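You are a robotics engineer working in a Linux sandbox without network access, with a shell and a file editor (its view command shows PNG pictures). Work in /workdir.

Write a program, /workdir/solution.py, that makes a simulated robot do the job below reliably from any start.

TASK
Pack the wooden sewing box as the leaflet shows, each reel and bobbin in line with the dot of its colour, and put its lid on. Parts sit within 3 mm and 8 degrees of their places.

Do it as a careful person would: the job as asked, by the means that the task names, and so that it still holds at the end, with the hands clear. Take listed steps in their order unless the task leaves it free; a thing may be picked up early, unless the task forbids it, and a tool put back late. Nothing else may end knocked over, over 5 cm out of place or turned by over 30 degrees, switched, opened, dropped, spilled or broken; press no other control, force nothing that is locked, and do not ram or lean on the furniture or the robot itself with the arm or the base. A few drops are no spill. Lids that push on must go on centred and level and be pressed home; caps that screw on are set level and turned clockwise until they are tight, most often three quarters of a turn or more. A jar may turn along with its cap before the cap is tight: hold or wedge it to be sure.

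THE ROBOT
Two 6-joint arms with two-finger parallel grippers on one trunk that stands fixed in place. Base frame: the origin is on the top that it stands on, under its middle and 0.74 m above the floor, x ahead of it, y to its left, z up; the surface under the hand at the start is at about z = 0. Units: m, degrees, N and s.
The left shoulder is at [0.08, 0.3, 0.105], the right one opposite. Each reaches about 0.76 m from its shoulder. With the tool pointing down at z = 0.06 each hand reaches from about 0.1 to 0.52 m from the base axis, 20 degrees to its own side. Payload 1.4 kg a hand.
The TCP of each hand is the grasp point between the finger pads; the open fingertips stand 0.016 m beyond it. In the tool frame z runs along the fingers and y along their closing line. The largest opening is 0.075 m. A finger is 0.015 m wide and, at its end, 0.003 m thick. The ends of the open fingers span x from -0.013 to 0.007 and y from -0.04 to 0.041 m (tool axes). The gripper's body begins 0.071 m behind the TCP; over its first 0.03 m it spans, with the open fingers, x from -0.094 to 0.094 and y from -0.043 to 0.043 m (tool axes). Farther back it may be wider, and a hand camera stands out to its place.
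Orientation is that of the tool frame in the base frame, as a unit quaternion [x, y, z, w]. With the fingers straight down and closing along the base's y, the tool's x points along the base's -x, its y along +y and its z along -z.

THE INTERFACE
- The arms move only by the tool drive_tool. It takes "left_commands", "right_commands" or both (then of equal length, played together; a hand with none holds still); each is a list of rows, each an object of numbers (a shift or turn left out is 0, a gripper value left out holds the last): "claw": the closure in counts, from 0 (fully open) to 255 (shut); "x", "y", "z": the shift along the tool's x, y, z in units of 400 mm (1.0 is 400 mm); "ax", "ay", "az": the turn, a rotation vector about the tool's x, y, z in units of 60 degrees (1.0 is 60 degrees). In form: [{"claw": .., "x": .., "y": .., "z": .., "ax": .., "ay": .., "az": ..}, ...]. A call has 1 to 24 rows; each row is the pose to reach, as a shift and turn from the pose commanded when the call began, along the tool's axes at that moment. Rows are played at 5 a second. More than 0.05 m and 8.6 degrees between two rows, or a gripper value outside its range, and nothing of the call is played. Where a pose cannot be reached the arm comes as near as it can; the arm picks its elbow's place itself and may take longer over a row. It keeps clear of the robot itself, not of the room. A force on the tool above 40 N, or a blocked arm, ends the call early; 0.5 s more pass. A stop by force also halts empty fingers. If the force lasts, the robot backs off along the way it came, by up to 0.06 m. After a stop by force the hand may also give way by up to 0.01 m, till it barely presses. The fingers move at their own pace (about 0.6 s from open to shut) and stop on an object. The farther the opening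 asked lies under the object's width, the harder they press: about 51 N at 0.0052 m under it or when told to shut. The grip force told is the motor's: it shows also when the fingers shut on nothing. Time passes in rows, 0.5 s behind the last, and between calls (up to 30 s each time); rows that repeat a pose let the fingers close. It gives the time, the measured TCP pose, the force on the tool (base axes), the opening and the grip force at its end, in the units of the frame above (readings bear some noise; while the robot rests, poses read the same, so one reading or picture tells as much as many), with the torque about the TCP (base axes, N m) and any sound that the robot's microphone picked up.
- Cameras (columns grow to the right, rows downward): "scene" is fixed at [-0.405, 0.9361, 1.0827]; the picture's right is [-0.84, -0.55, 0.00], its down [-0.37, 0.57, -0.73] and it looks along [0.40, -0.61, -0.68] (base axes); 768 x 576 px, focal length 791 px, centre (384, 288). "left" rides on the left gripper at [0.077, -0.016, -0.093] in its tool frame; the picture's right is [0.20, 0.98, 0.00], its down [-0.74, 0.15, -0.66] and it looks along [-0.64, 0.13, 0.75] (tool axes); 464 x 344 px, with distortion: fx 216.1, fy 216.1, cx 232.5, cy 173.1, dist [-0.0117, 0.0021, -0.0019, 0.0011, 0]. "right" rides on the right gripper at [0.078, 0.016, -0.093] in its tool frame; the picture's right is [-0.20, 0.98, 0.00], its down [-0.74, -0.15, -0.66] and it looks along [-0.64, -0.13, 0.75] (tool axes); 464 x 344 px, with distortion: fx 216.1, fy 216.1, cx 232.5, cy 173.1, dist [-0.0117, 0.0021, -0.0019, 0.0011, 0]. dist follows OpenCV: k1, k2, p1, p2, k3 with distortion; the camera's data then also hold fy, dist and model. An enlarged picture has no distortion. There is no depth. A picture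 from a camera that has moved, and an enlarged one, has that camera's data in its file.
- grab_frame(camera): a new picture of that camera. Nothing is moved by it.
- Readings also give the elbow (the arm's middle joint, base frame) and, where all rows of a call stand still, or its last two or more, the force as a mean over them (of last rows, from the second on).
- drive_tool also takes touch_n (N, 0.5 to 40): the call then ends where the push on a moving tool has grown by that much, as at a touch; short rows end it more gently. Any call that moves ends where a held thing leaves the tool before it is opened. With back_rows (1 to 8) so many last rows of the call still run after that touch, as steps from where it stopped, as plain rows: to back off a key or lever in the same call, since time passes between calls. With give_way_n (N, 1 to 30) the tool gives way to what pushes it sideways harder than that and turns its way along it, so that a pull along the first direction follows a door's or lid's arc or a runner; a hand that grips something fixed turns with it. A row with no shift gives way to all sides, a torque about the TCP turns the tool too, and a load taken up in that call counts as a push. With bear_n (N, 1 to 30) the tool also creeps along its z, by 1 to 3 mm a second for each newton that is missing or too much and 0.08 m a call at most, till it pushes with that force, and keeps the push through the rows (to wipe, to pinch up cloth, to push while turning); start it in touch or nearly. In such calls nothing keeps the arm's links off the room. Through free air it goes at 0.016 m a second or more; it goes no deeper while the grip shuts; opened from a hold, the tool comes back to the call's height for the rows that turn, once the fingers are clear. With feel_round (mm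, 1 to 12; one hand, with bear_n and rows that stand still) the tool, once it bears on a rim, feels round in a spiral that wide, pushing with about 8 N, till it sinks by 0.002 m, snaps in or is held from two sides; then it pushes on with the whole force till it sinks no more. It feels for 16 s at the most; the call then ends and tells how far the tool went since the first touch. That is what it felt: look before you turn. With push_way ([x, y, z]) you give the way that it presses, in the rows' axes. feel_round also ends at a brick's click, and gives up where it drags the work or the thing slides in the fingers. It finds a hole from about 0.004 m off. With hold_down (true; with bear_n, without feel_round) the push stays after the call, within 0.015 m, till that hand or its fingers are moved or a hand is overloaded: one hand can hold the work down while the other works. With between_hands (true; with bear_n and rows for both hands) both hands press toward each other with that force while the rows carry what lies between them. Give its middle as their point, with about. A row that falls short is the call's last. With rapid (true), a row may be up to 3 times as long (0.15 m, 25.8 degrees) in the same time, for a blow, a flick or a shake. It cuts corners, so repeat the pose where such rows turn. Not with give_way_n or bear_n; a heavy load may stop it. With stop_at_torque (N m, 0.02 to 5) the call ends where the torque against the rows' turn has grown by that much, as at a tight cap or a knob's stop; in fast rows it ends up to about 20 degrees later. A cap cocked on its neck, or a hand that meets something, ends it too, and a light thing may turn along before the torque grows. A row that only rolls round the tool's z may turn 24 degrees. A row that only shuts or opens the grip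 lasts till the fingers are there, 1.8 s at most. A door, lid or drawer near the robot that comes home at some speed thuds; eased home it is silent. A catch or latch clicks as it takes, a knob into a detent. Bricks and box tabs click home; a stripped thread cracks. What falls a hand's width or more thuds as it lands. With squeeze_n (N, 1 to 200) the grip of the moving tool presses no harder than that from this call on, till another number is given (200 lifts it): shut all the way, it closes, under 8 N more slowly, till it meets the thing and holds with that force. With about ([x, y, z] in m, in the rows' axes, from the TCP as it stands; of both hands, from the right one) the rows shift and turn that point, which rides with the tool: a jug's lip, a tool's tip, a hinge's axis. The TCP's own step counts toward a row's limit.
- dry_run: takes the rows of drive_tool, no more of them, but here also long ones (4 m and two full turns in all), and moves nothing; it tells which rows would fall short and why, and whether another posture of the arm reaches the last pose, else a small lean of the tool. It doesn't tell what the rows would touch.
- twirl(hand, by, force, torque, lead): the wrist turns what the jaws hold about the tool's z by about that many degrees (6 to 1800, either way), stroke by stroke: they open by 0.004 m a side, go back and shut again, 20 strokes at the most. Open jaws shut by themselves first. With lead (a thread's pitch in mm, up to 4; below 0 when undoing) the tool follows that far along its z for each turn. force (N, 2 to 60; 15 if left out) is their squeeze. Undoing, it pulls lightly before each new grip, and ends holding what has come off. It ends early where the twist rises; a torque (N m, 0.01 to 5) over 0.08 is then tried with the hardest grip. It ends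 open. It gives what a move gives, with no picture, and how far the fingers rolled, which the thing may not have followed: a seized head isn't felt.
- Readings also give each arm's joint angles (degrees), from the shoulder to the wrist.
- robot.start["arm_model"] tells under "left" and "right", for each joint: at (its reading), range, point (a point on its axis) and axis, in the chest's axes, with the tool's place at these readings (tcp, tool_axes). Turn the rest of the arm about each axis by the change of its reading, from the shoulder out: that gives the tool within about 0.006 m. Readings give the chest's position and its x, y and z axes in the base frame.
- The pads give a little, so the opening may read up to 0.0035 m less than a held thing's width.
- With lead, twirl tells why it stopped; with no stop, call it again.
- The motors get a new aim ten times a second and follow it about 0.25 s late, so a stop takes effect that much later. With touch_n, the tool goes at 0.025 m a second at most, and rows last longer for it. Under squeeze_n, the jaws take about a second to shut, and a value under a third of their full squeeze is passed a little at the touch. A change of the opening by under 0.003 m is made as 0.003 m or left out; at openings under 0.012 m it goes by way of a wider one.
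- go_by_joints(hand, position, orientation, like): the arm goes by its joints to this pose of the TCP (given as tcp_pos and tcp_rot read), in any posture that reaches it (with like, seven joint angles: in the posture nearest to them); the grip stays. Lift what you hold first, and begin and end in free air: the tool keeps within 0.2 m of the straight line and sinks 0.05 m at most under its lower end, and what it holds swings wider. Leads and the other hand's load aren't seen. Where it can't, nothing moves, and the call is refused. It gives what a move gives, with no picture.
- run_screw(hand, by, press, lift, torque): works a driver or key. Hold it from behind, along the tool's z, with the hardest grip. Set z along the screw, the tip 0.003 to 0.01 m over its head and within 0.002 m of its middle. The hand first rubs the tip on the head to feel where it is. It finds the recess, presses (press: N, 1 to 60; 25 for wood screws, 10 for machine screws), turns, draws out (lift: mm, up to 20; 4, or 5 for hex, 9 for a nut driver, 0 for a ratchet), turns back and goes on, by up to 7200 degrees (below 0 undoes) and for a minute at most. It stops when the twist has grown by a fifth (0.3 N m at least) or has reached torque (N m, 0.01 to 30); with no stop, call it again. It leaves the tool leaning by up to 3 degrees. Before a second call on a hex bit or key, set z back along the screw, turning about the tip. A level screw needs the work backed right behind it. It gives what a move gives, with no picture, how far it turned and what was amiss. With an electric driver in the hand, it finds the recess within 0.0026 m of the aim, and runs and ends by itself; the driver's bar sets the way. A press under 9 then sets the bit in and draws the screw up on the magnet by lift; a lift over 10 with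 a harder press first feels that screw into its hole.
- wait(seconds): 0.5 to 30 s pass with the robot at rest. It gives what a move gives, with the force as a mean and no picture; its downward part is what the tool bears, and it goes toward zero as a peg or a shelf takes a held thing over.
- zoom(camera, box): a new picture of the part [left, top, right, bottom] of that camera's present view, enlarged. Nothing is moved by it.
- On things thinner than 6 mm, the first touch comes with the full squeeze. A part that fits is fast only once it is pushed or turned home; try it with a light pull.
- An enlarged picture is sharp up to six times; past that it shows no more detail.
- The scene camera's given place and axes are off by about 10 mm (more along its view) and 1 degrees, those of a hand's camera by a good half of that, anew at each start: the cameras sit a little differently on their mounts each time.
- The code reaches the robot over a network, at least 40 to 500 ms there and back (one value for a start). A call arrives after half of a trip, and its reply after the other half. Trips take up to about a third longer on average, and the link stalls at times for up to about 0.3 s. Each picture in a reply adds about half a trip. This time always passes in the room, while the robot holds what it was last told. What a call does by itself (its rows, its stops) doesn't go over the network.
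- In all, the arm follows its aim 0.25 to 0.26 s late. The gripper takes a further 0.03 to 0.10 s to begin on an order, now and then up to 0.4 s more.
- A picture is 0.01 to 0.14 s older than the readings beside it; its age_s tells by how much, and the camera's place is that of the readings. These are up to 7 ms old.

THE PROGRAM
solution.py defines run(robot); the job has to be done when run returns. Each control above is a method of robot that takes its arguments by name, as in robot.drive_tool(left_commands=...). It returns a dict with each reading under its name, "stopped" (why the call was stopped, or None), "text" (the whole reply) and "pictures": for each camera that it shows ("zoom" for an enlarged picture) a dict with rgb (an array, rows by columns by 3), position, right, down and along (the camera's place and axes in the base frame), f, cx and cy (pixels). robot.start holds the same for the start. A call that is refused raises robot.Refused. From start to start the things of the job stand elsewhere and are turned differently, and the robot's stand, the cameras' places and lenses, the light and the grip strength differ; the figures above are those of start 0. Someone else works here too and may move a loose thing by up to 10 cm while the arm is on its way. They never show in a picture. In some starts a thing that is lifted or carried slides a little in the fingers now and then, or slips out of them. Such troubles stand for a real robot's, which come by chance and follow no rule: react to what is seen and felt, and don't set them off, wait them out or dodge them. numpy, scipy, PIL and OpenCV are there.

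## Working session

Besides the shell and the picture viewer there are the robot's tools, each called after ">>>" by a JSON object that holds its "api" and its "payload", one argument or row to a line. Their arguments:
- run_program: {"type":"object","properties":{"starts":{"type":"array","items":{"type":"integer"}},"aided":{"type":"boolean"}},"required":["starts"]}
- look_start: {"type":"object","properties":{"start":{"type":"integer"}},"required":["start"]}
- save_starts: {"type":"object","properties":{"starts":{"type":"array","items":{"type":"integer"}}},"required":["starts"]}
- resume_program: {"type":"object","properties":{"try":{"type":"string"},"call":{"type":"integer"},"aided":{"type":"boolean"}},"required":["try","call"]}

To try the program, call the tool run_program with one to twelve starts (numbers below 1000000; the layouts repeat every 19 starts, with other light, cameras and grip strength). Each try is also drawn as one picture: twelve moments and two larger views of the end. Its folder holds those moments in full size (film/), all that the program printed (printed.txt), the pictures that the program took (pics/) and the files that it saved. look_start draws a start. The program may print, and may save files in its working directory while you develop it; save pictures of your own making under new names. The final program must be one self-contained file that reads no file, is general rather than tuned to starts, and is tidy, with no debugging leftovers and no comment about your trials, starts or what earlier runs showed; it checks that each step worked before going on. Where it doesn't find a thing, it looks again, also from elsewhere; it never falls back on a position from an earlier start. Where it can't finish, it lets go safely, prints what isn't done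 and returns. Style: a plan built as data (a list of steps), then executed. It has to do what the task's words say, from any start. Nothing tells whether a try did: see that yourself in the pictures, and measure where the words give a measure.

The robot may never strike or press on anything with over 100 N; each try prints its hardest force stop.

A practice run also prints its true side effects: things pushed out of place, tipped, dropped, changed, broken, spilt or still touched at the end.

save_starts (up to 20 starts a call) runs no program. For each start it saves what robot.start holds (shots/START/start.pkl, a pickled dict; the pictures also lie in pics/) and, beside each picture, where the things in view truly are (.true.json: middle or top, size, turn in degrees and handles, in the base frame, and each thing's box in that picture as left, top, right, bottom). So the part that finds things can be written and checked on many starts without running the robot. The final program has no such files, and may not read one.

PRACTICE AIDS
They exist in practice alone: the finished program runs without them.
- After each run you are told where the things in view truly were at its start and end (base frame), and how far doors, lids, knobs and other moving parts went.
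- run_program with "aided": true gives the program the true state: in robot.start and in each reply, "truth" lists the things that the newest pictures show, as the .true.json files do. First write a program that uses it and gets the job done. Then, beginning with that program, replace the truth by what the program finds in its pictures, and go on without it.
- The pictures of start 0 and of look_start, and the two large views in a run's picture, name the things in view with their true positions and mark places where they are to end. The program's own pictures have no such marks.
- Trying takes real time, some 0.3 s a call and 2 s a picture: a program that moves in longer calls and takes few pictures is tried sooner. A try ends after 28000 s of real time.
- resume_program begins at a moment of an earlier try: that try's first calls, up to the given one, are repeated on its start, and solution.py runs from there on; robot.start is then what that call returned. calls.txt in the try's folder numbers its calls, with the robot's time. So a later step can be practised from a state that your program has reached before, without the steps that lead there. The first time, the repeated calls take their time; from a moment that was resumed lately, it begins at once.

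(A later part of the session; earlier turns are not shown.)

View /workdir/runs/002_start1/pics/000_scene.png

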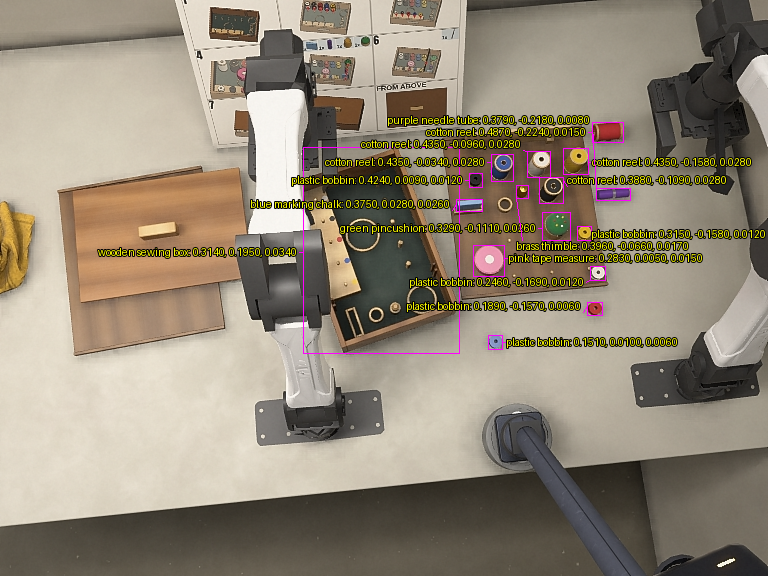

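View /workdir/v/sc1.png

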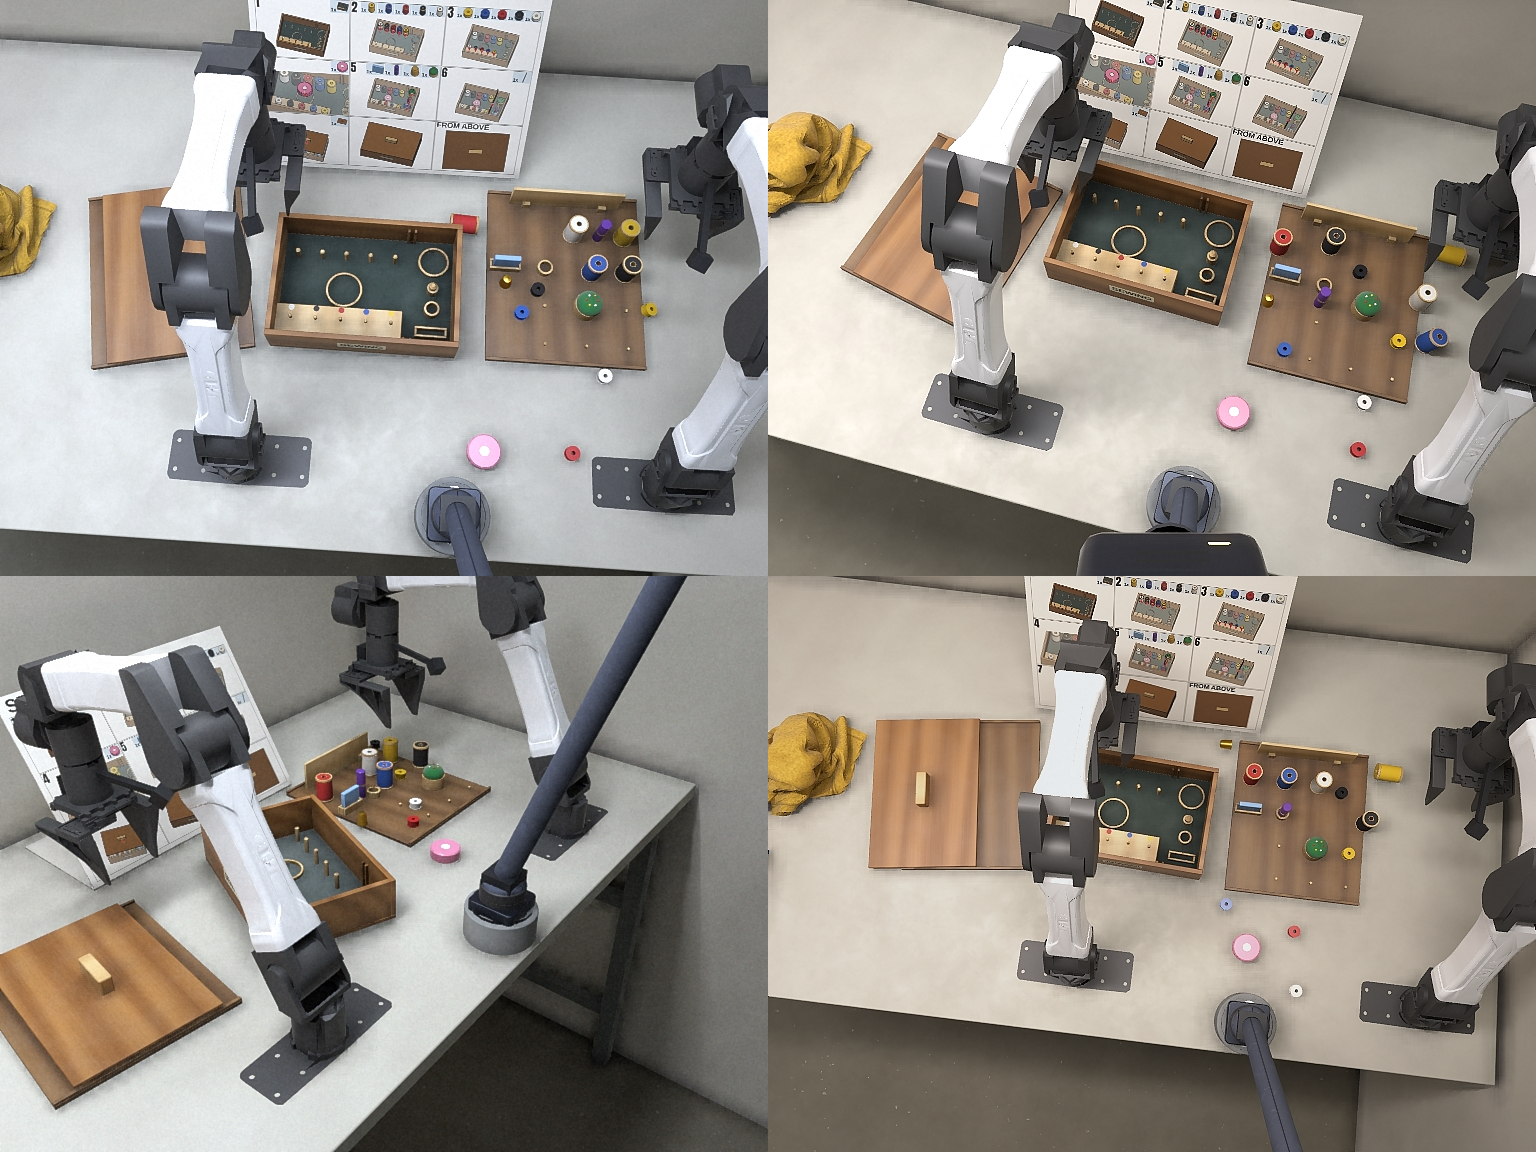

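View /workdir/v/sc2.png

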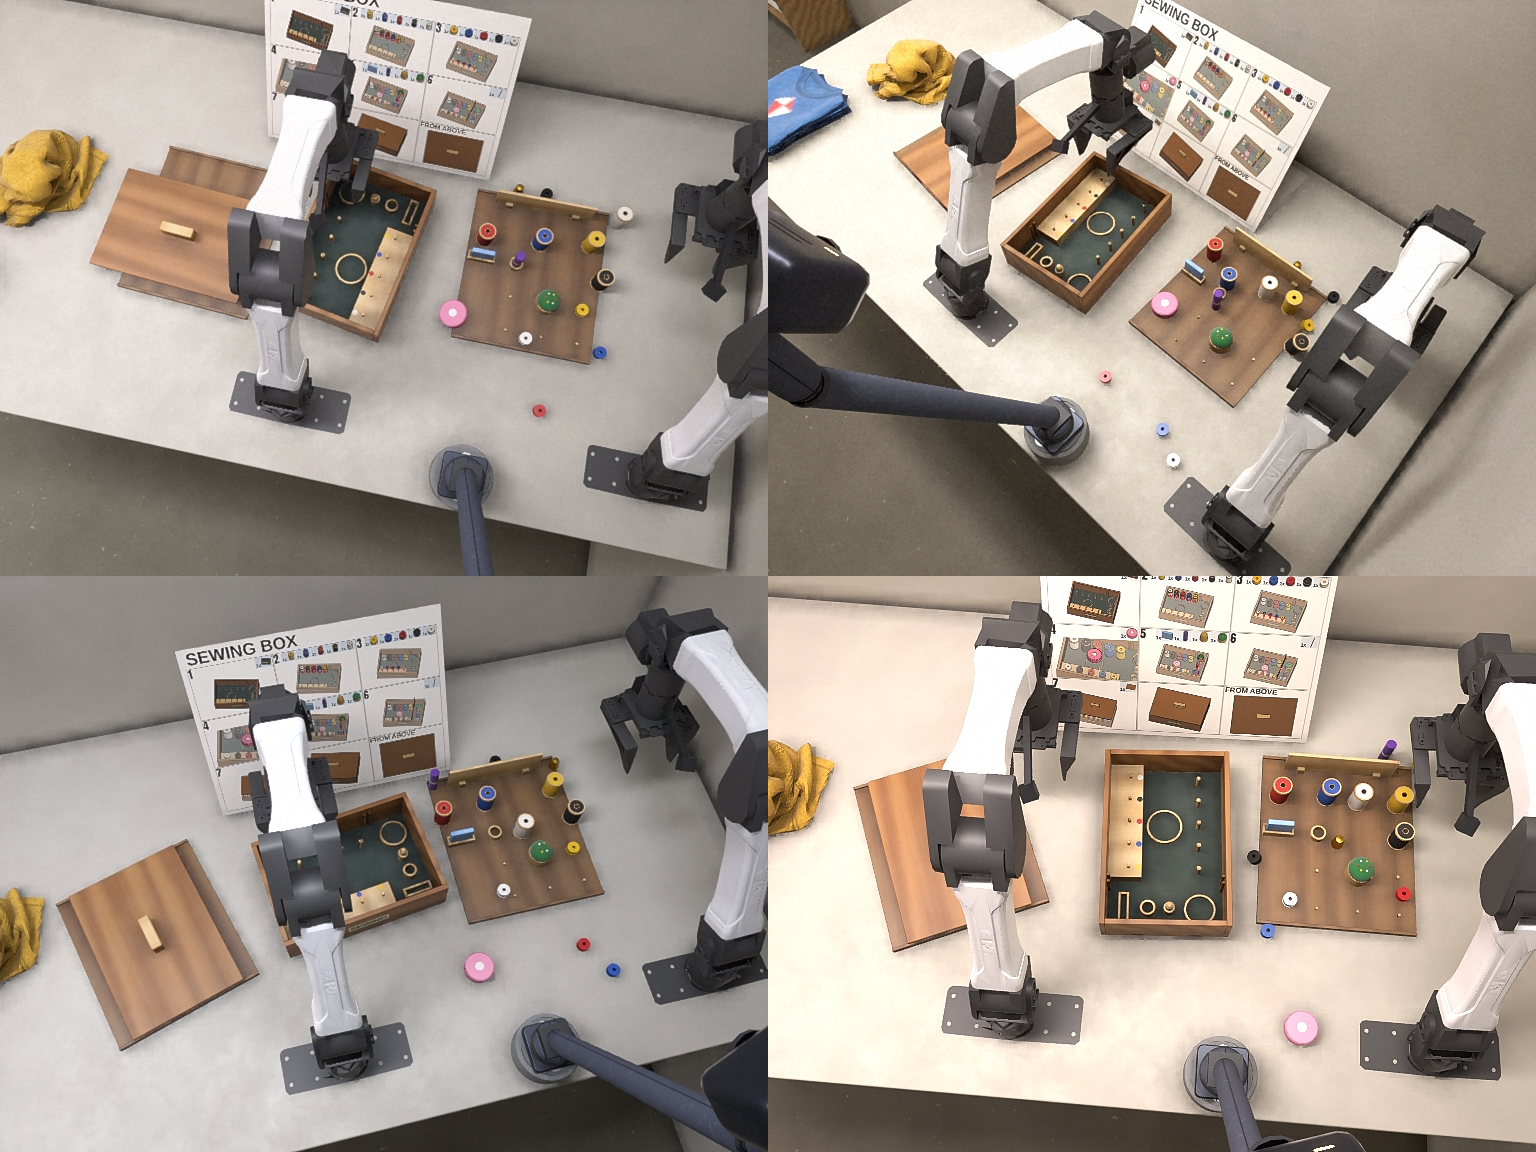

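View /workdir/v/sc3.png

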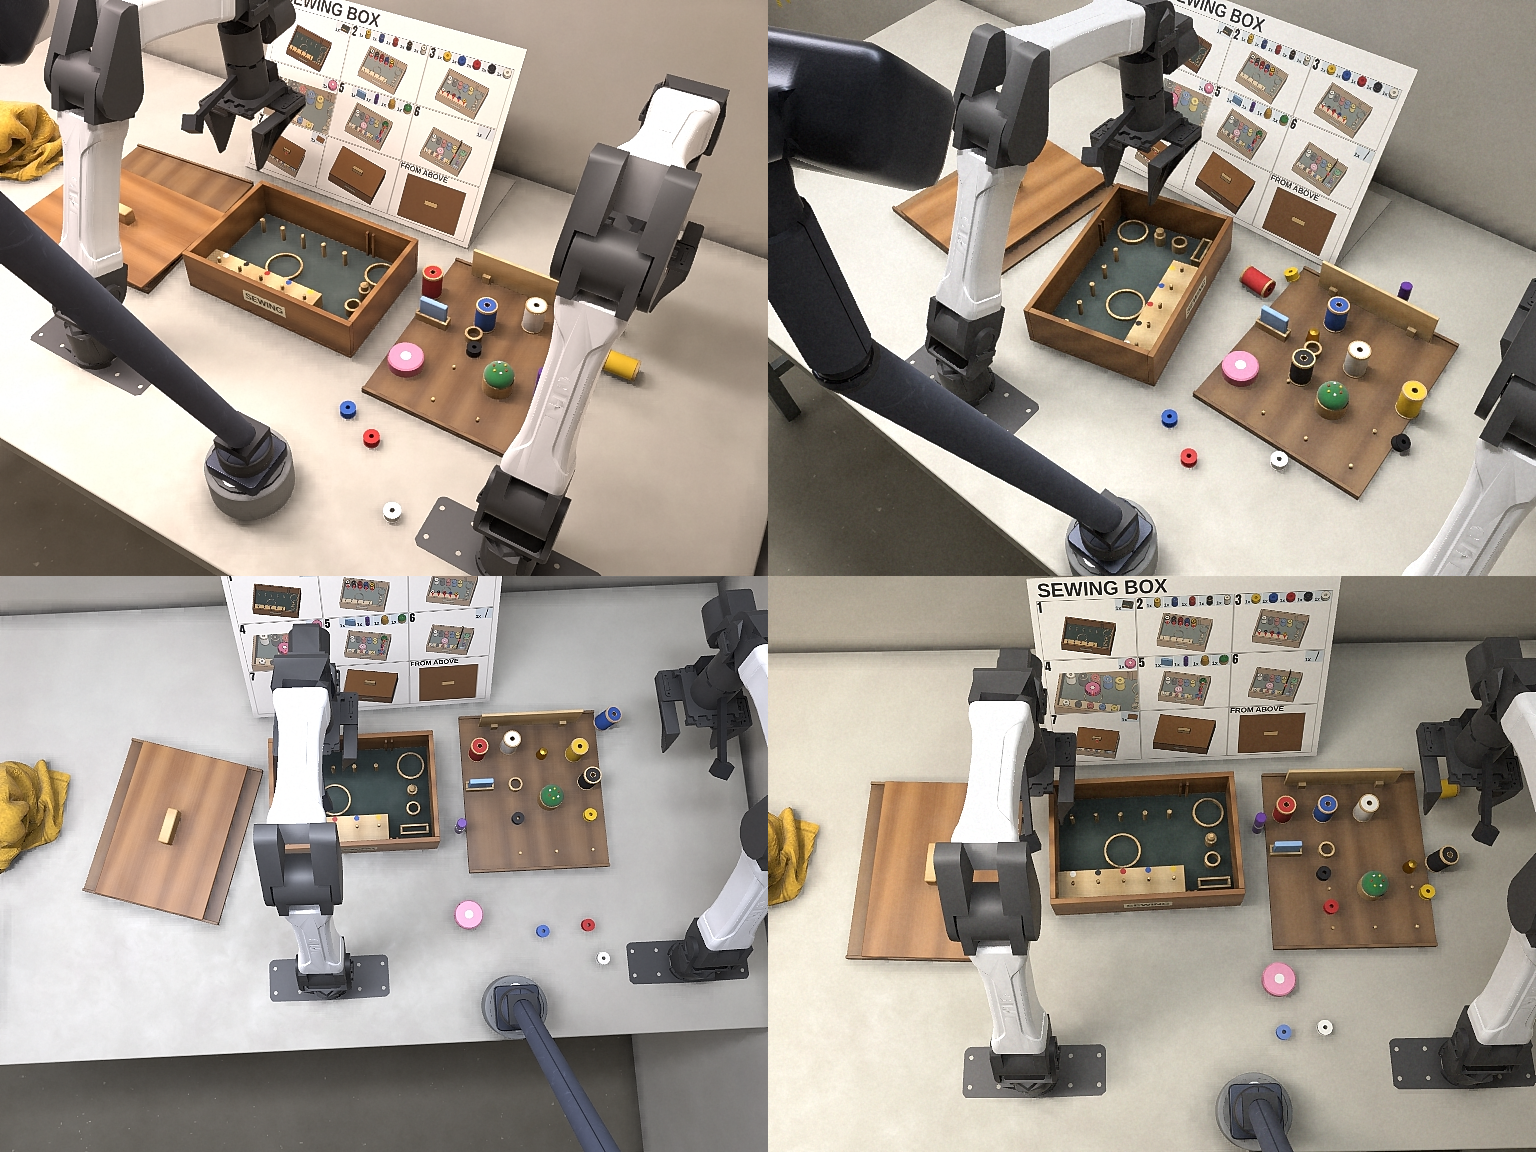

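View /workdir/v/sc4.png

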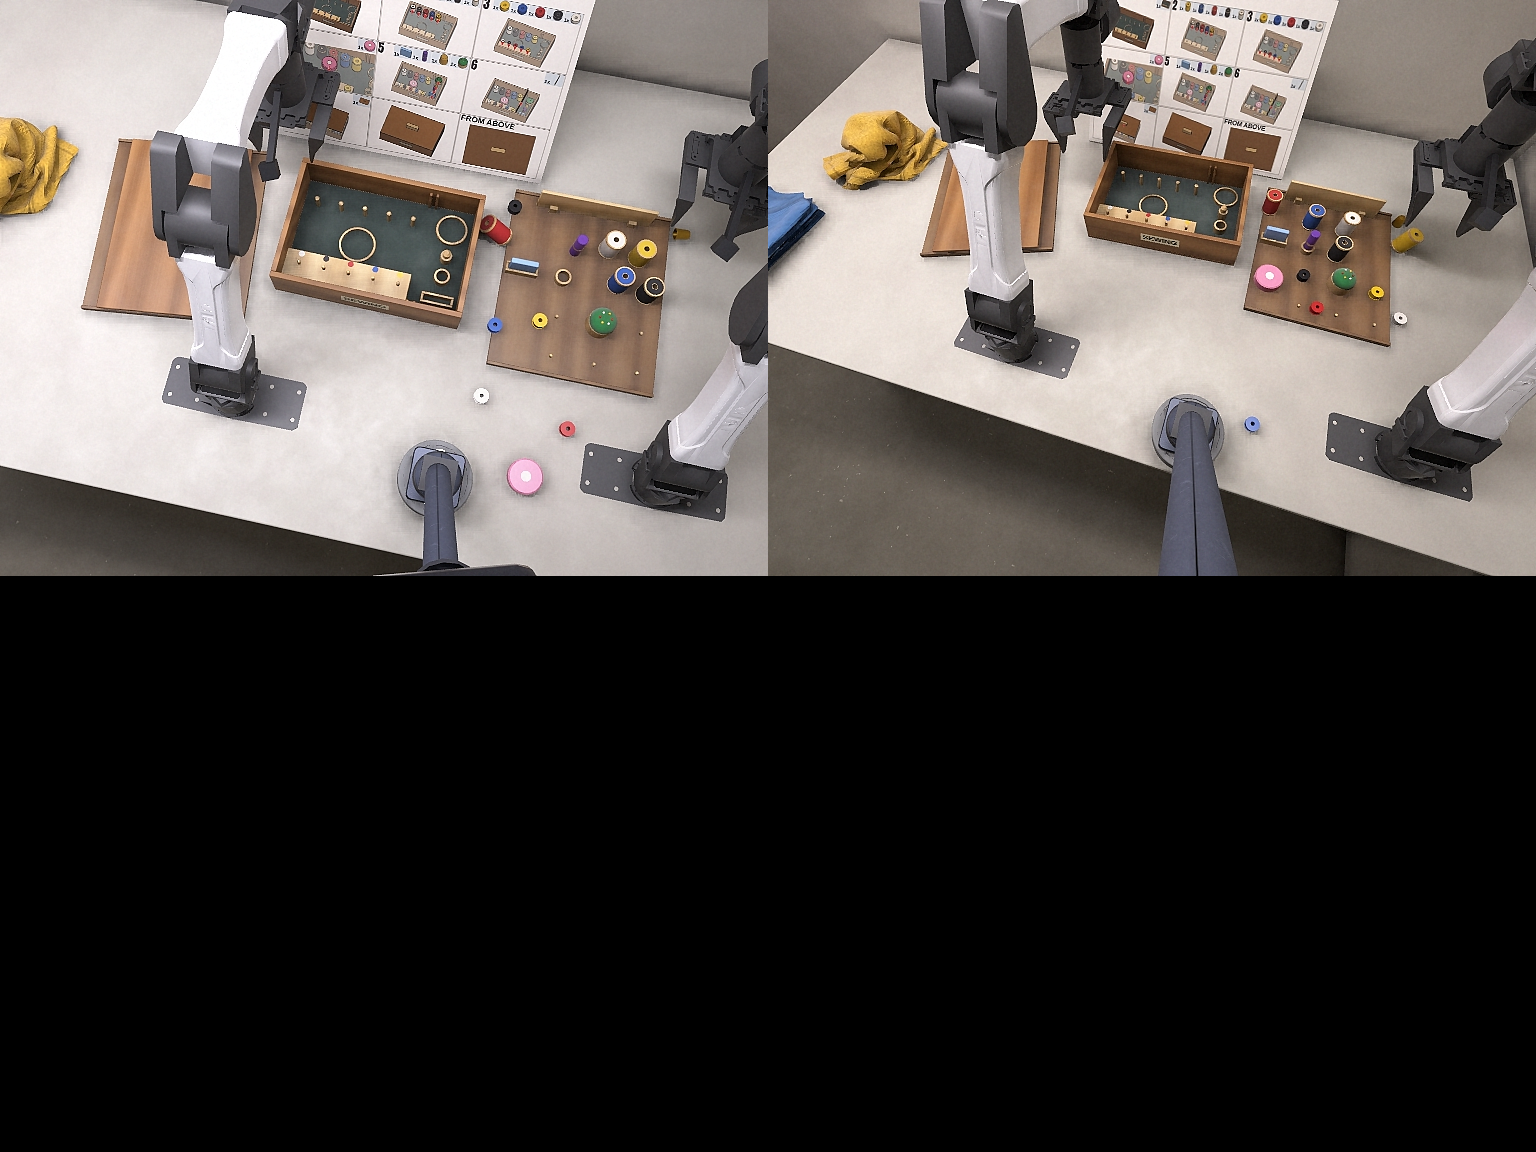

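```bash
cd /workdir; python3 -c "
import json
for s in range(19):
    T={}
    for c in ['scene','left','right']:
        d=json.load(open(f'shots/{s}/pics/000_{c}.true.json'))
        for x in d['things']: T[(x['name'],tuple(x['centre']))]=x
        if set(d)-{'time_s','things'}: print(d.keys())
    print(s,len(T))
    for x in T.values():
        if x['tilt'] or x['name'] in('wooden sewing box','sewing box lid','wooden divider') or set(x)-{'name','centre','size','yaw','tilt','foot_top_z','box'}: print('  ',x['name'],x['centre'],x['yaw'],x['tilt'],x['foot_top_z'])
"
cat > solution.py <<'E'
import pickle, numpy as np
from PIL import Image
def run(robot):
    print(robot.start.keys())
    print(robot.start.get('truth'))
    rows=[{'z':-0.1*(i+1)/1.0} for i in range(3)]
    r=robot.drive_tool(left_commands=rows,right_commands=rows)
    print(r['text'], r.keys(), list(r['pictures'].keys()))
    for b in [(240,0,550,180),(250,0,350,60),(345,0,445,60),(440,0,545,70),(255,60,355,120),(345,60,445,120),(435,60,540,130),(250,110,350,180),(345,115,440,180),(430,115,530,180),(255,200,475,365),(270,270,370,350),(370,210,470,290),(370,280,470,360),(270,210,370,290),(470,170,670,380)]:
        r=robot.zoom(camera='scene',box=list(b))
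        p=r['pictures']['zoom']; print(b,{k:(v if k!='rgb' else v.shape) for k,v in p.items()}, r['text'])
E
```

```text
0 16
   wooden sewing box [0.365, 0.13, 0.034] -90.0 0 [0.0, 0.068]
   wooden divider [0.487, -0.165, 0.031] 0.0 0 [0.006, 0.056]
   sewing box lid [0.333, 0.403, 0.024] 179.0 0 [0.006, 0.042]
1 16
   wooden sewing box [0.314, 0.195, 0.034] -166.0 0 [0.0, 0.068]
   cotton reel [0.487, -0.224, 0.015] -180.0 90 [-0.007, 0.036]
   purple needle tube [0.379, -0.218, 0.008] -1.0 90 [-0.001, 0.017]
2 16
   wooden sewing box [0.369, 0.227, 0.034] 92.0 0 [0.0, 0.068]
   plastic bobbin [0.281, -0.19, 0.01] 84.0 27 [0.0, 0.02]
3 16
   wooden sewing box [0.392, 0.233, 0.034] -89.0 0 [0.0, 0.068]
4 16
   wooden sewing box [0.303, 0.236, 0.034] 157.0 0 [0.0, 0.068]
   brass thimble [0.508, -0.209, 0.008] -1.0 90 [-0.004, 0.02]
5 16
   wooden sewing box [0.32, 0.138, 0.034] -90.0 0 [0.0, 0.068]
   cotton reel [0.44, -0.007, 0.015] -3.0 90 [-0.004, 0.033]
   plastic bobbin [0.319, -0.293, 0.009] -74.0 21 [-0.001, 0.019]
6 16
   wooden sewing box [0.372, 0.144, 0.034] -92.0 0 [0.0, 0.068]
   cotton reel [0.324, -0.303, 0.025] -8.0 13 [-0.001, 0.05]
   cotton reel [0.479, -0.318, 0.015] 179.0 90 [-0.007, 0.036]
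7 16
   wooden sewing box [0.294, 0.098, 0.034] 157.0 0 [0.0, 0.068]
   wooden divider [0.487, -0.215, 0.031] 0.0 0 [0.006, 0.056]
8 16
   wooden sewing box [0.339, 0.235, 0.034] -93.0 0 [0.0, 0.068]
   cotton reel [0.474, -0.22, 0.015] 178.0 90 [-0.004, 0.033]
   brass thimble [0.494, 0.081, 0.008] 1.0 90 [-0.003, 0.019]
9 16
   wooden sewing box [0.341, 0.245, 0.034] -10.0 0 [0.0, 0.068]
   pink tape measure [0.263, 0.058, 0.015] 103.0 16 [-0.002, 0.031]
10 16
   wooden sewing box [0.311, 0.233, 0.034] -174.0 0 [0.0, 0.068]
   cotton reel [0.38, -0.199, 0.025] 71.0 15 [-0.001, 0.051]
   plastic bobbin [0.431, -0.19, 0.01] -19.0 29 [-0.001, 0.021]
11 16
   wooden sewing box [0.349, 0.232, 0.034] -82.0 0 [0.0, 0.068]
12 16
   wooden sewing box [0.332, 0.1, 0.034] -176.0 0 [0.0, 0.068]
   plastic bobbin [0.328, -0.038, 0.009] -42.0 23 [-0.002, 0.02]
13 16
   wooden sewing box [0.31, 0.132, 0.034] -90.0 0 [0.0, 0.068]
   cotton reel [0.373, -0.325, 0.015] 1.0 90 [-0.004, 0.033]
   wooden divider [0.437, -0.165, 0.031] 0.0 0 [0.006, 0.056]
14 16
   wooden sewing box [0.319, 0.226, 0.034] 13.0 0 [0.0, 0.068]
   plastic bobbin [0.32, -0.191, 0.01] -70.0 27 [-0.001, 0.021]
   cotton reel [0.432, 0.091, 0.015] -7.0 90 [-0.004, 0.033]
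   plastic bobbin [0.478, 0.061, 0.01] -104.0 26 [-0.001, 0.02]
15 16
   wooden sewing box [0.365, 0.245, 0.034] -90.0 0 [0.0, 0.068]
   cotton reel [0.482, -0.201, 0.025] -171.0 13 [-0.001, 0.05]
16 16
   wooden sewing box [0.383, 0.14, 0.034] -88.0 0 [0.0, 0.068]
   cotton reel [0.353, -0.302, 0.025] -174.0 13 [0.0, 0.05]
   cotton reel [0.47, -0.321, 0.015] -172.0 90 [-0.007, 0.036]
17 16
   wooden sewing box [0.315, 0.142, 0.034] -91.0 0 [0.0, 0.068]
   cotton reel [0.374, -0.024, 0.026] -16.0 47 [-0.002, 0.054]
   brass thimble [0.433, -0.303, 0.008] -173.0 90 [-0.004, 0.02]
18 16
   wooden sewing box [0.393, 0.13, 0.034] -87.0 0 [0.0, 0.068]
   cotton reel [0.433, -0.303, 0.025] -145.0 12 [-0.001, 0.051]
```

>>> {"api": "run_program", "payload": {
  "starts": [5],
  "aided": true
}}

```text
start 5: the program ran to its end; ended at 5 s after 17 calls; force stops 0; side effects: none; picture: runs/003_start5/film.png
truly, at the start (base frame, m): wooden sewing box middle [0.32, 0.138, 0.034], turned -90.0 degrees; cotton reel middle [0.436, -0.179, 0.028], turned -93.0 degrees; plastic bobbin middle [0.211, -0.222, 0.006], turned -73.0 degrees; cotton reel middle [0.375, -0.258, 0.028], turned -90.0 degrees; plastic bobbin middle [0.339, -0.123, 0.012], turned -90.0 degrees; cotton reel middle [0.44, -0.007, 0.015], turned -3.0 degrees; plastic bobbin middle [0.096, -0.171, 0.006], turned -87.0 degrees; cotton reel middle [0.373, -0.206, 0.028], turned -90.0 degrees; plastic bobbin middle [0.3, -0.098, 0.012], turned 85.0 degrees; cotton reel middle [0.435, -0.258, 0.028], turned -90.0 degrees; plastic bobbin middle [0.319, -0.293, 0.009], turned -74.0 degrees; pink tape measure middle [0.09, -0.044, 0.009], turned 8.0 degrees; green pincushion middle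 [0.315, -0.196, 0.026], turned -90.0 degrees; brass thimble middle [0.348, -0.074, 0.017], turned 174.0 degrees; purple needle tube middle [0.435, -0.219, 0.032], turned -31.0 degrees; blue marking chalk middle [0.375, -0.072, 0.026], turned -90.0 degrees
truly, at the end (base frame, m): wooden sewing box middle [0.32, 0.138, 0.034], turned -90.0 degrees; cotton reel middle [0.436, -0.179, 0.028], turned -93.0 degrees; plastic bobbin middle [0.211, -0.222, 0.006], turned -73.0 degrees; cotton reel middle [0.375, -0.258, 0.028], turned -90.0 degrees; plastic bobbin middle [0.339, -0.123, 0.012], turned -90.0 degrees; cotton reel middle [0.44, -0.007, 0.015], turned -3.0 degrees; plastic bobbin middle [0.096, -0.171, 0.006], turned -87.0 degrees; cotton reel middle [0.373, -0.206, 0.028], turned -90.0 degrees; plastic bobbin middle [0.3, -0.098, 0.012], turned 85.0 degrees; cotton reel middle [0.435, -0.258, 0.028], turned -90.0 degrees; plastic bobbin middle [0.319, -0.293, 0.009], turned -74.0 degrees; pink tape measure middle [0.09, -0.044, 0.009], turned 8.0 degrees; green pincushion middle [0.315, -0.196, 0.026], turned -90.0 degrees; brass thimble middle [0.348, -0.074, 0.017], turned 174.0 degrees; purple needle tube middle [0.435, -0.219, 0.032], turned -31.0 degrees; blue marking chalk middle [0.375, -0.072, 0.026], turned -90.0 degrees
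n': array([-0.9369, -0.0779, -0.3409]), 'along': array([ 0.3398,  0.0283, -0.9401]), 'f': 5805.1, 'cx': 315.3, 'cy': 1423.8, 'age_s': 0.107, 'rgb': (576, 768, 3)} 8.08 times; it has an f, cx and cy of its own
(430, 115, 530, 180) {'position': array([-0.0376,  0.1028,  1.0377]), 'right': array([ 0.0829, -0.9966,  0.    ]), 'down': array([-0.9369, -0.0779, -0.3409]), 'along': array([ 0.3398,  0.0283, -0.9401]), 'f': 5514.9, 'cx': -353.3, 'cy': 1367.0, 'age_s': 0.104, 'rgb': (576, 768, 3)} 7.68 times; it has an f, cx and cy of its own
(255, 200, 475, 365) {'position': array([-0.0376,  0.1028,  1.0377]), 'right': array([ 0.0829, -0.9966,  0.    ]), 'down': array([-0.9369, -0.0779, -0.3409]), 'along': array([ 0.3398,  0.0283, -0.9401]), 'f': 2506.8, 'cx': 450.3, 'cy': 307.2, 'age_s': 0.121, 'rgb': (576, 768, 3)} 3.49 times; it has an f, cx and cy of its own
(270, 270, 370, 350) {'position': array([-0.0376,  0.1028,  1.0377]), 'right': array([ 0.0829, -0.9966,  0.    ]), 'down': array([-0.9369, -0.0779, -0.3409]), 'along': array([ 0.3398,  0.0283, -0.9401]), 'f': 5170.2, 'cx': 844.8, 'cy': 129.6, 'age_s': 0.115, 'rgb': (576, 768, 3)} 7.20 times; it has an f, cx and cy of its own
(370, 210, 470, 290) {'position': array([-0.0376,  0.1028,  1.0377]), 'right': array([ 0.0829, -0.9966,  0.    ]), 'down': array([-0.9369, -0.0779, -0.3409]), 'along': array([ 0.3398,  0.0283, -0.9401]), 'f': 5170.2, 'cx': 124.8, 'cy': 561.6, 'age_s': 0.101, 'rgb': (576, 768, 3)} 7.20 times; it has an f, cx and cy of its own
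(370, 280, 470, 360) {'position': array([-0.0376,  0.1028,  1.0377]), 'right': array([ 0.0829, -0.9966,  0.    ]), 'down': array([-0.9369, -0.0779, -0.3409]), 'along': array([ 0.3398,  0.0283, -0.9401]), 'f': 5170.2, 'cx': 124.8, 'cy': 57.6, 'age_s': 0.112, 'rgb': (576, 768, 3)} 7.20 times; it has an f, cx and cy of its own
(270, 210, 370, 290) {'position': array([-0.0376,  0.1028,  1.0377]), 'right': array([ 0.0829, -0.9966,  0.    ]), 'down': array([-0.9369, -0.0779, -0.3409]), 'along': array([ 0.3398,  0.0283, -0.9401]), 'f': 5170.2, 'cx': 844.8, 'cy': 561.6, 'age_s': 0.129, 'rgb': (576, 768, 3)} 7.20 times; it has an f, cx and cy of its own
(470, 170, 670, 380) {'position': array([-0.0376,  0.1028,  1.0377]), 'right': array([ 0.0829, -0.9966,  0.    ]), 'down': array([-0.9369, -0.0779, -0.3409]), 'along': array([ 0.3398,  0.0283, -0.9401]), 'f': 1969.6, 'cx': -126.2, 'cy': 323.7, 'age_s': 0.116, 'rgb': (576, 768, 3)} 2.74 times; it has an f, cx and cy of its own
```

```bash
cd /workdir; ls -R runs/003_start5; head -c 6000 runs/003_start5/printed.txt; cat runs/003_start5/calls.txt
```

```text
runs/003_start5:
calls.txt
film
film.png
pics
printed.txt
solution.py

runs/003_start5/film:
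00_0s.png
01_0s.png
02_0s.png
03_0s.png
04_0s.png
05_0s.png
06_5s.png
07_5s.png
08_5s.png
09_5s.png
10_5s.png
11_5s.png

runs/003_start5/pics:
000_left.json
000_left.png
000_right.json
000_right.png
000_scene.json
000_scene.png
002_zoom.json
002_zoom.png
003_zoom.json
003_zoom.png
004_zoom.json
004_zoom.png
005_zoom.json
005_zoom.png
006_zoom.json
006_zoom.png
007_zoom.json
007_zoom.png
008_zoom.json
008_zoom.png
009_zoom.json
009_zoom.png
010_zoom.json
010_zoom.png
011_zoom.json
011_zoom.png
012_zoom.json
012_zoom.png
013_zoom.json
013_zoom.png
014_zoom.json
014_zoom.png
015_zoom.json
015_zoom.png
016_zoom.json
016_zoom.png
017_zoom.json
017_zoom.png
dict_keys(['stopped', 'text', 'time', 'left_tcp_pos', 'left_tcp_rot', 'left_contact_force', 'left_torque', 'left_opening', 'left_gripper_force', 'left_joint angles', 'left_elbow', 'right_tcp_pos', 'right_tcp_rot', 'right_contact_force', 'right_torque', 'right_opening', 'right_gripper_force', 'right_joint angles', 'right_elbow', 'chest position', 'chest axes', 'truth', 'pictures', 'arm_model'])
[{'name': 'wooden sewing box', 'centre': [0.32, 0.138, 0.034], 'size': [0.276, 0.19, 0.068], 'yaw': -90.0, 'tilt': 0, 'foot_top_z': [0.0, 0.068]}, {'name': 'cotton reel', 'centre': [0.436, -0.179, 0.028], 'size': [0.03, 0.03, 0.044], 'yaw': -93.0, 'tilt': 0, 'foot_top_z': [0.006, 0.05]}, {'name': 'plastic bobbin', 'centre': [0.211, -0.222, 0.006], 'size': [0.021, 0.02, 0.012], 'yaw': -73.0, 'tilt': 0, 'foot_top_z': [0.0, 0.012]}, {'name': 'cotton reel', 'centre': [0.375, -0.258, 0.028], 'size': [0.03, 0.03, 0.044], 'yaw': -90.0, 'tilt': 0, 'foot_top_z': [0.006, 0.05]}, {'name': 'plastic bobbin', 'centre': [0.339, -0.123, 0.012], 'size': [0.021, 0.02, 0.012], 'yaw': -90.0, 'tilt': 0, 'foot_top_z': [0.006, 0.018]}, {'name': 'cotton reel',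 'centre': [0.44, -0.007, 0.015], 'size': [0.03, 0.03, 0.044], 'yaw': -3.0, 'tilt': 90, 'foot_top_z': [-0.004, 0.033]}, {'name': 'plastic bobbin', 'centre': [0.096, -0.171, 0.006], 'size': [0.021, 0.02, 0.012], 'yaw': -87.0, 'tilt': 0, 'foot_top_z': [0.0, 0.012]}, {'name': 'cotton reel', 'centre': [0.373, -0.206, 0.028], 'size': [0.03, 0.03, 0.044], 'yaw': -90.0, 'tilt': 0, 'foot_top_z': [0.006, 0.05]}, {'name': 'plastic bobbin', 'centre': [0.3, -0.098, 0.012], 'size': [0.021, 0.02, 0.012], 'yaw': 85.0, 'tilt': 0, 'foot_top_z': [0.006, 0.018]}, {'name': 'cotton reel', 'centre': [0.435, -0.258, 0.028], 'size': [0.03, 0.03, 0.044], 'yaw': -90.0, 'tilt': 0, 'foot_top_z': [0.006, 0.05]}, {'name': 'plastic bobbin', 'centre': [0.319, -0.293, 0.009], 'size': [0.021, 0.02, 0.012], 'yaw': -74.0, 'tilt': 21, 'foot_top_z': [-0.001, 0.019]}, {'name': 'pink tape measure', 'centre': [0.09, -0.044, 0.009], 'size': [0.048, 0.048, 0.018], 'yaw': 8.0, 'tilt': 0, 'foot_top_z': [0.0, 0.018]}, {'name': 'green pincushion', 'centre': [0.315, -0.196, 0.026], 'size': [0.04, 0.04, 0.04], 'yaw': -90.0, 'tilt': 0, 'foot_top_z': [0.006, 0.047]}, {'name': 'brass thimble', 'centre': [0.348, -0.074, 0.017], 'size': [0.018, 0.017, 0.022], 'yaw': 174.0, 'tilt': 0, 'foot_top_z': [0.006, 0.028]}, {'name': 'purple needle tube', 'centre': [0.435, -0.219, 0.032], 'size': [0.016, 0.016, 0.052], 'yaw': -31.0, 'tilt': 0, 'foot_top_z': [0.006, 0.058]}, {'name': 'blue marking chalk', 'centre': [0.375, -0.072, 0.026], 'size': [0.04, 0.008, 0.04], 'yaw': -90.0, 'tilt': 0, 'foot_top_z': [0.006, 0.046]}]
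time: 0.9
left_tcp_pos: [0.4008, 0.2963, 0.15]
left_tcp_rot: [0.001, 1.0, -0.004, 0.001]
left_contact_force: [-2.0, -0.1, -2.3]
left_torque: [-0.02, -0.04, 0.0]
left_opening: 0.0751
left_gripper_force: 0.1
left_joint angles: [0.4, 26.3, 0.0, 66.4, 87.3, 89.6, 0.3]
left_elbow: [0.1969, 0.299, 0.342]
left hand out of reach, approached as far as the arm can: row 1 (row 1: joint 4 at its end (1 is at the shoulder); short by 0.009 m and 0.0 degrees)
right_tcp_pos: [0.3967, -0.2973, 0.1438]
right_tcp_rot: [0.002, 1.0, 0.002, -0.015]
right_contact_force: [2.5, -0.3, 0.6]
right_torque: [0.01, 0.05, 0.01]
right_opening: 0.0751
right_gripper_force: 0.1
right_joint angles: [0.3, 26.8, 0.0, 67.4, 87.5, 89.8, 0.5]
right_elbow: [0.1989, -0.2991, 0.341]
right hand out of reach, approached as far as the arm can: row 1 (row 1: joint 4 at its end (1 is at the shoulder); short by 0.019 m and 0.0 degrees)
left joints allow a turn about the tool's z of: [120.0, -120.0]
right joints allow a turn about the tool's z of: [120.0, -120.0]
chest position: [0.0001, 0.0001, 0.1051]
chest axes: [[1.0, 0.0, 0.0], [0.0, 1.0, 0.0], [0.0, 0.0, 1.0]] dict_keys(['stopped', 'text', 'time', 'left_tcp_pos', 'left_tcp_rot', 'left_contact_force', 'left_torque', 'left_opening', 'left_gripper_force', 'left_joint angles', 'left_elbow', 'left hand out of reach, approached as far as the arm can', 'right_tcp_pos', 'right_tcp_rot', 'right_contact_force', 'right_torque', 'right_opening', 'right_gripper_force', 'right_joint angles', 'right_elbow', 'right hand out of reach, approached as far as the arm can', "left joints allow a turn about the tool's z of", "right joints allow a turn about the tool's z of", 'chest position', 'chest axes', 'truth', 'pictures']) []
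(240, 0, 550, 180) {'position': array([-0.0376,  0.1028,  1.0377]), 'right': array([ 0.0829, -0.9966,  0.    ]), 'down': array([-0.9369, -0.0779, -0.3409]), 'along': array([ 0.3398,  0.0283, -0.9401]), 'f': 1779.0, 'cx': 356.7, 'cy': 713.5, 'age_s': 0.128, 'rgb': (576, 768, 3)} 2.48 times; it has an f, cx and cy of its own
(250, 0, 350, 60) {'position': array([-0.0376,  0.1028,  1.0377]), 'right': array([ 0.0829, -0.9966,  0.    ]), 'down': array([-0.9369, -0.0779, -0.3409]), 'along': array([ 0.3398,  0.0283, -0.9401]), 'f': 5514.9, 'cx': 1029.1, 'cy': 2211.8, 'age_s': 0.102, 'rgb': (576, 768, 3)} 7.68 times; it has an f, cx and cy of its own
(345, 0, 445, 60) {'position': array([-0.0376,  0.1028,  1.0377]), 'right': array([ 0.0829, -0.9966,  0.    ]), 'down': array([-0.9369, -0.0779, -0.3409]), 'along': array([ 0.3398,  0.0283, -0.9401]), 'f': 5514.9, 'cx': 299.5, 'cy': 2211.8, 'age_s': 0.109, 'rgb': (576, 768, 3)} 7.68 times; it has an f, cx and cy of its own
(440, 0, 545, 70) {'position': array([-0.0376,  0.1028,  1.0377]), 'right': array([ 0.0829, -0.9966,  0.    ]), 'down': array([-0.9369, -0.0779, -0.3409]), 'along': array([ 0.3398,  0.0283, -0.9401]), 'f': 5252.3, 'cx': -409.6, 'cy': 2106.5, 'age_s': 0.113, 'rgb': (576, 768, 3)} 7.31 times; it has an f, cx and cy of its own
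(255, 60, 355, 120) {'position': array([-0.0376,  0.1028,  1.0377]), 'right': array([ 0.0829, -0.9966,  0.    ]), 'down': array([-0.9369, -0.0779, -0.3409]), 'along': array([ 0.3398,  0.0283, -0.9401]), 'f': 5514.9, 'cx': 990.7, 1 0.9 s drive_tool
2 1.1 s zoom
3 1.3 s zoom
4 1.6 s zoom
5 1.8 s zoom
6 2.1 s zoom
7 2.3 s zoom
8 2.5 s zoom
9 2.8 s zoom
10 3.0 s zoom
11 3.2 s zoom
12 3.5 s zoom
13 3.7 s zoom
14 3.9 s zoom
15 4.2 s zoom
16 4.4 s zoom
17 4.6 s zoom
```

View /workdir/runs/003_start5/film.png

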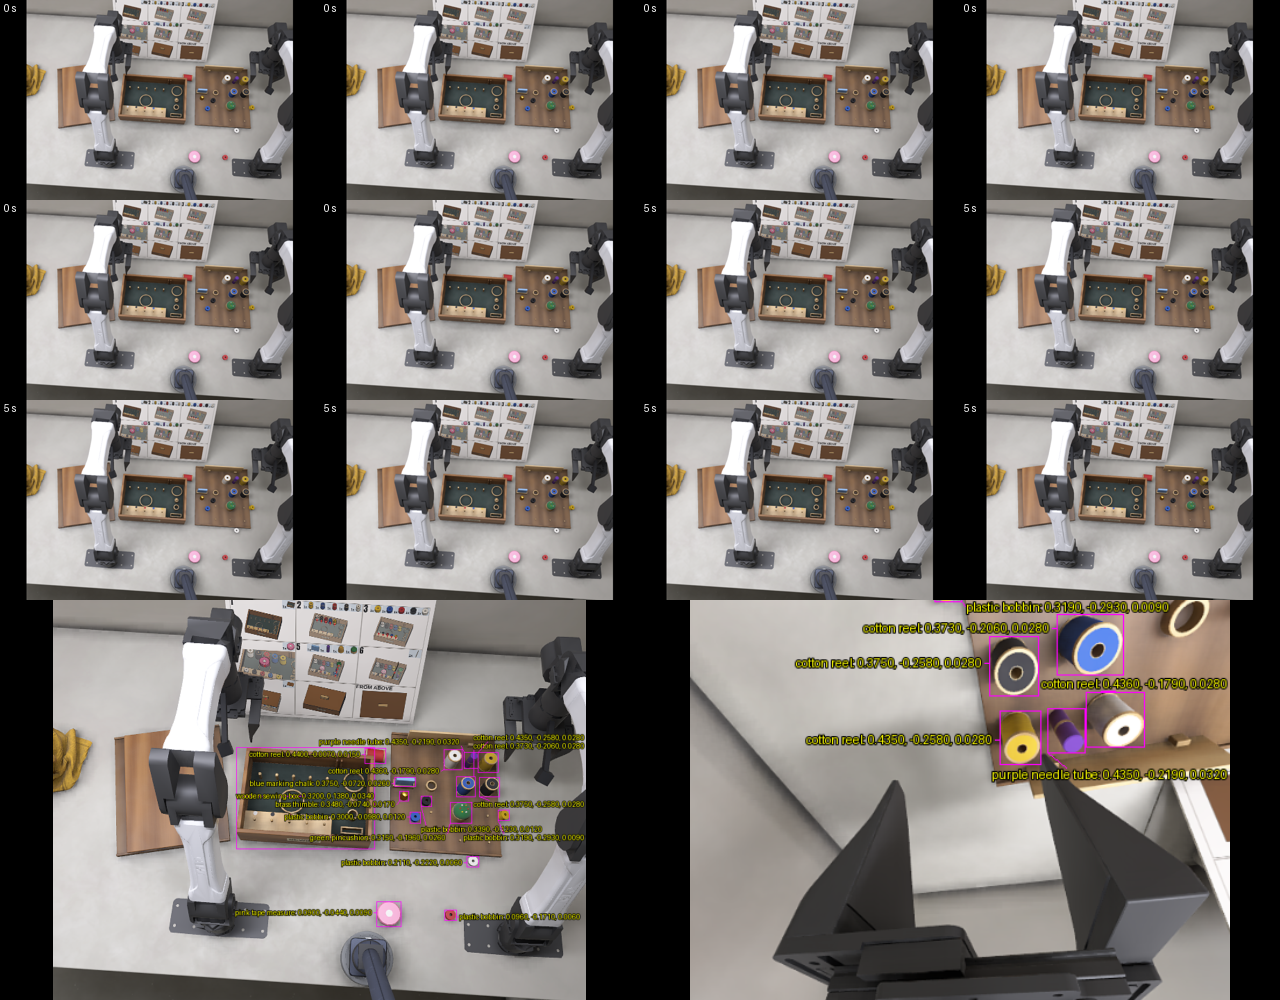

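```bash
cd /workdir; python3 -c "
from PIL import Image
def m(ids,name,cols=2):
    W=Image.new('RGB',(768*cols,576*((len(ids)+cols-1)//cols)))
    for i,s in enumerate(ids):
        W.paste(Image.open(f'runs/003_start5/pics/{s:03d}_zoom.png'),((i%cols)*768,(i//cols)*576))
    W.save(name)
m([3,4,5,6],'v/a.png');m([7,8,9,10],'v/b.png');m([13,14,15,16],'v/c.png');m([12,17],'v/d.png')
"
```

```text
(no output)
```

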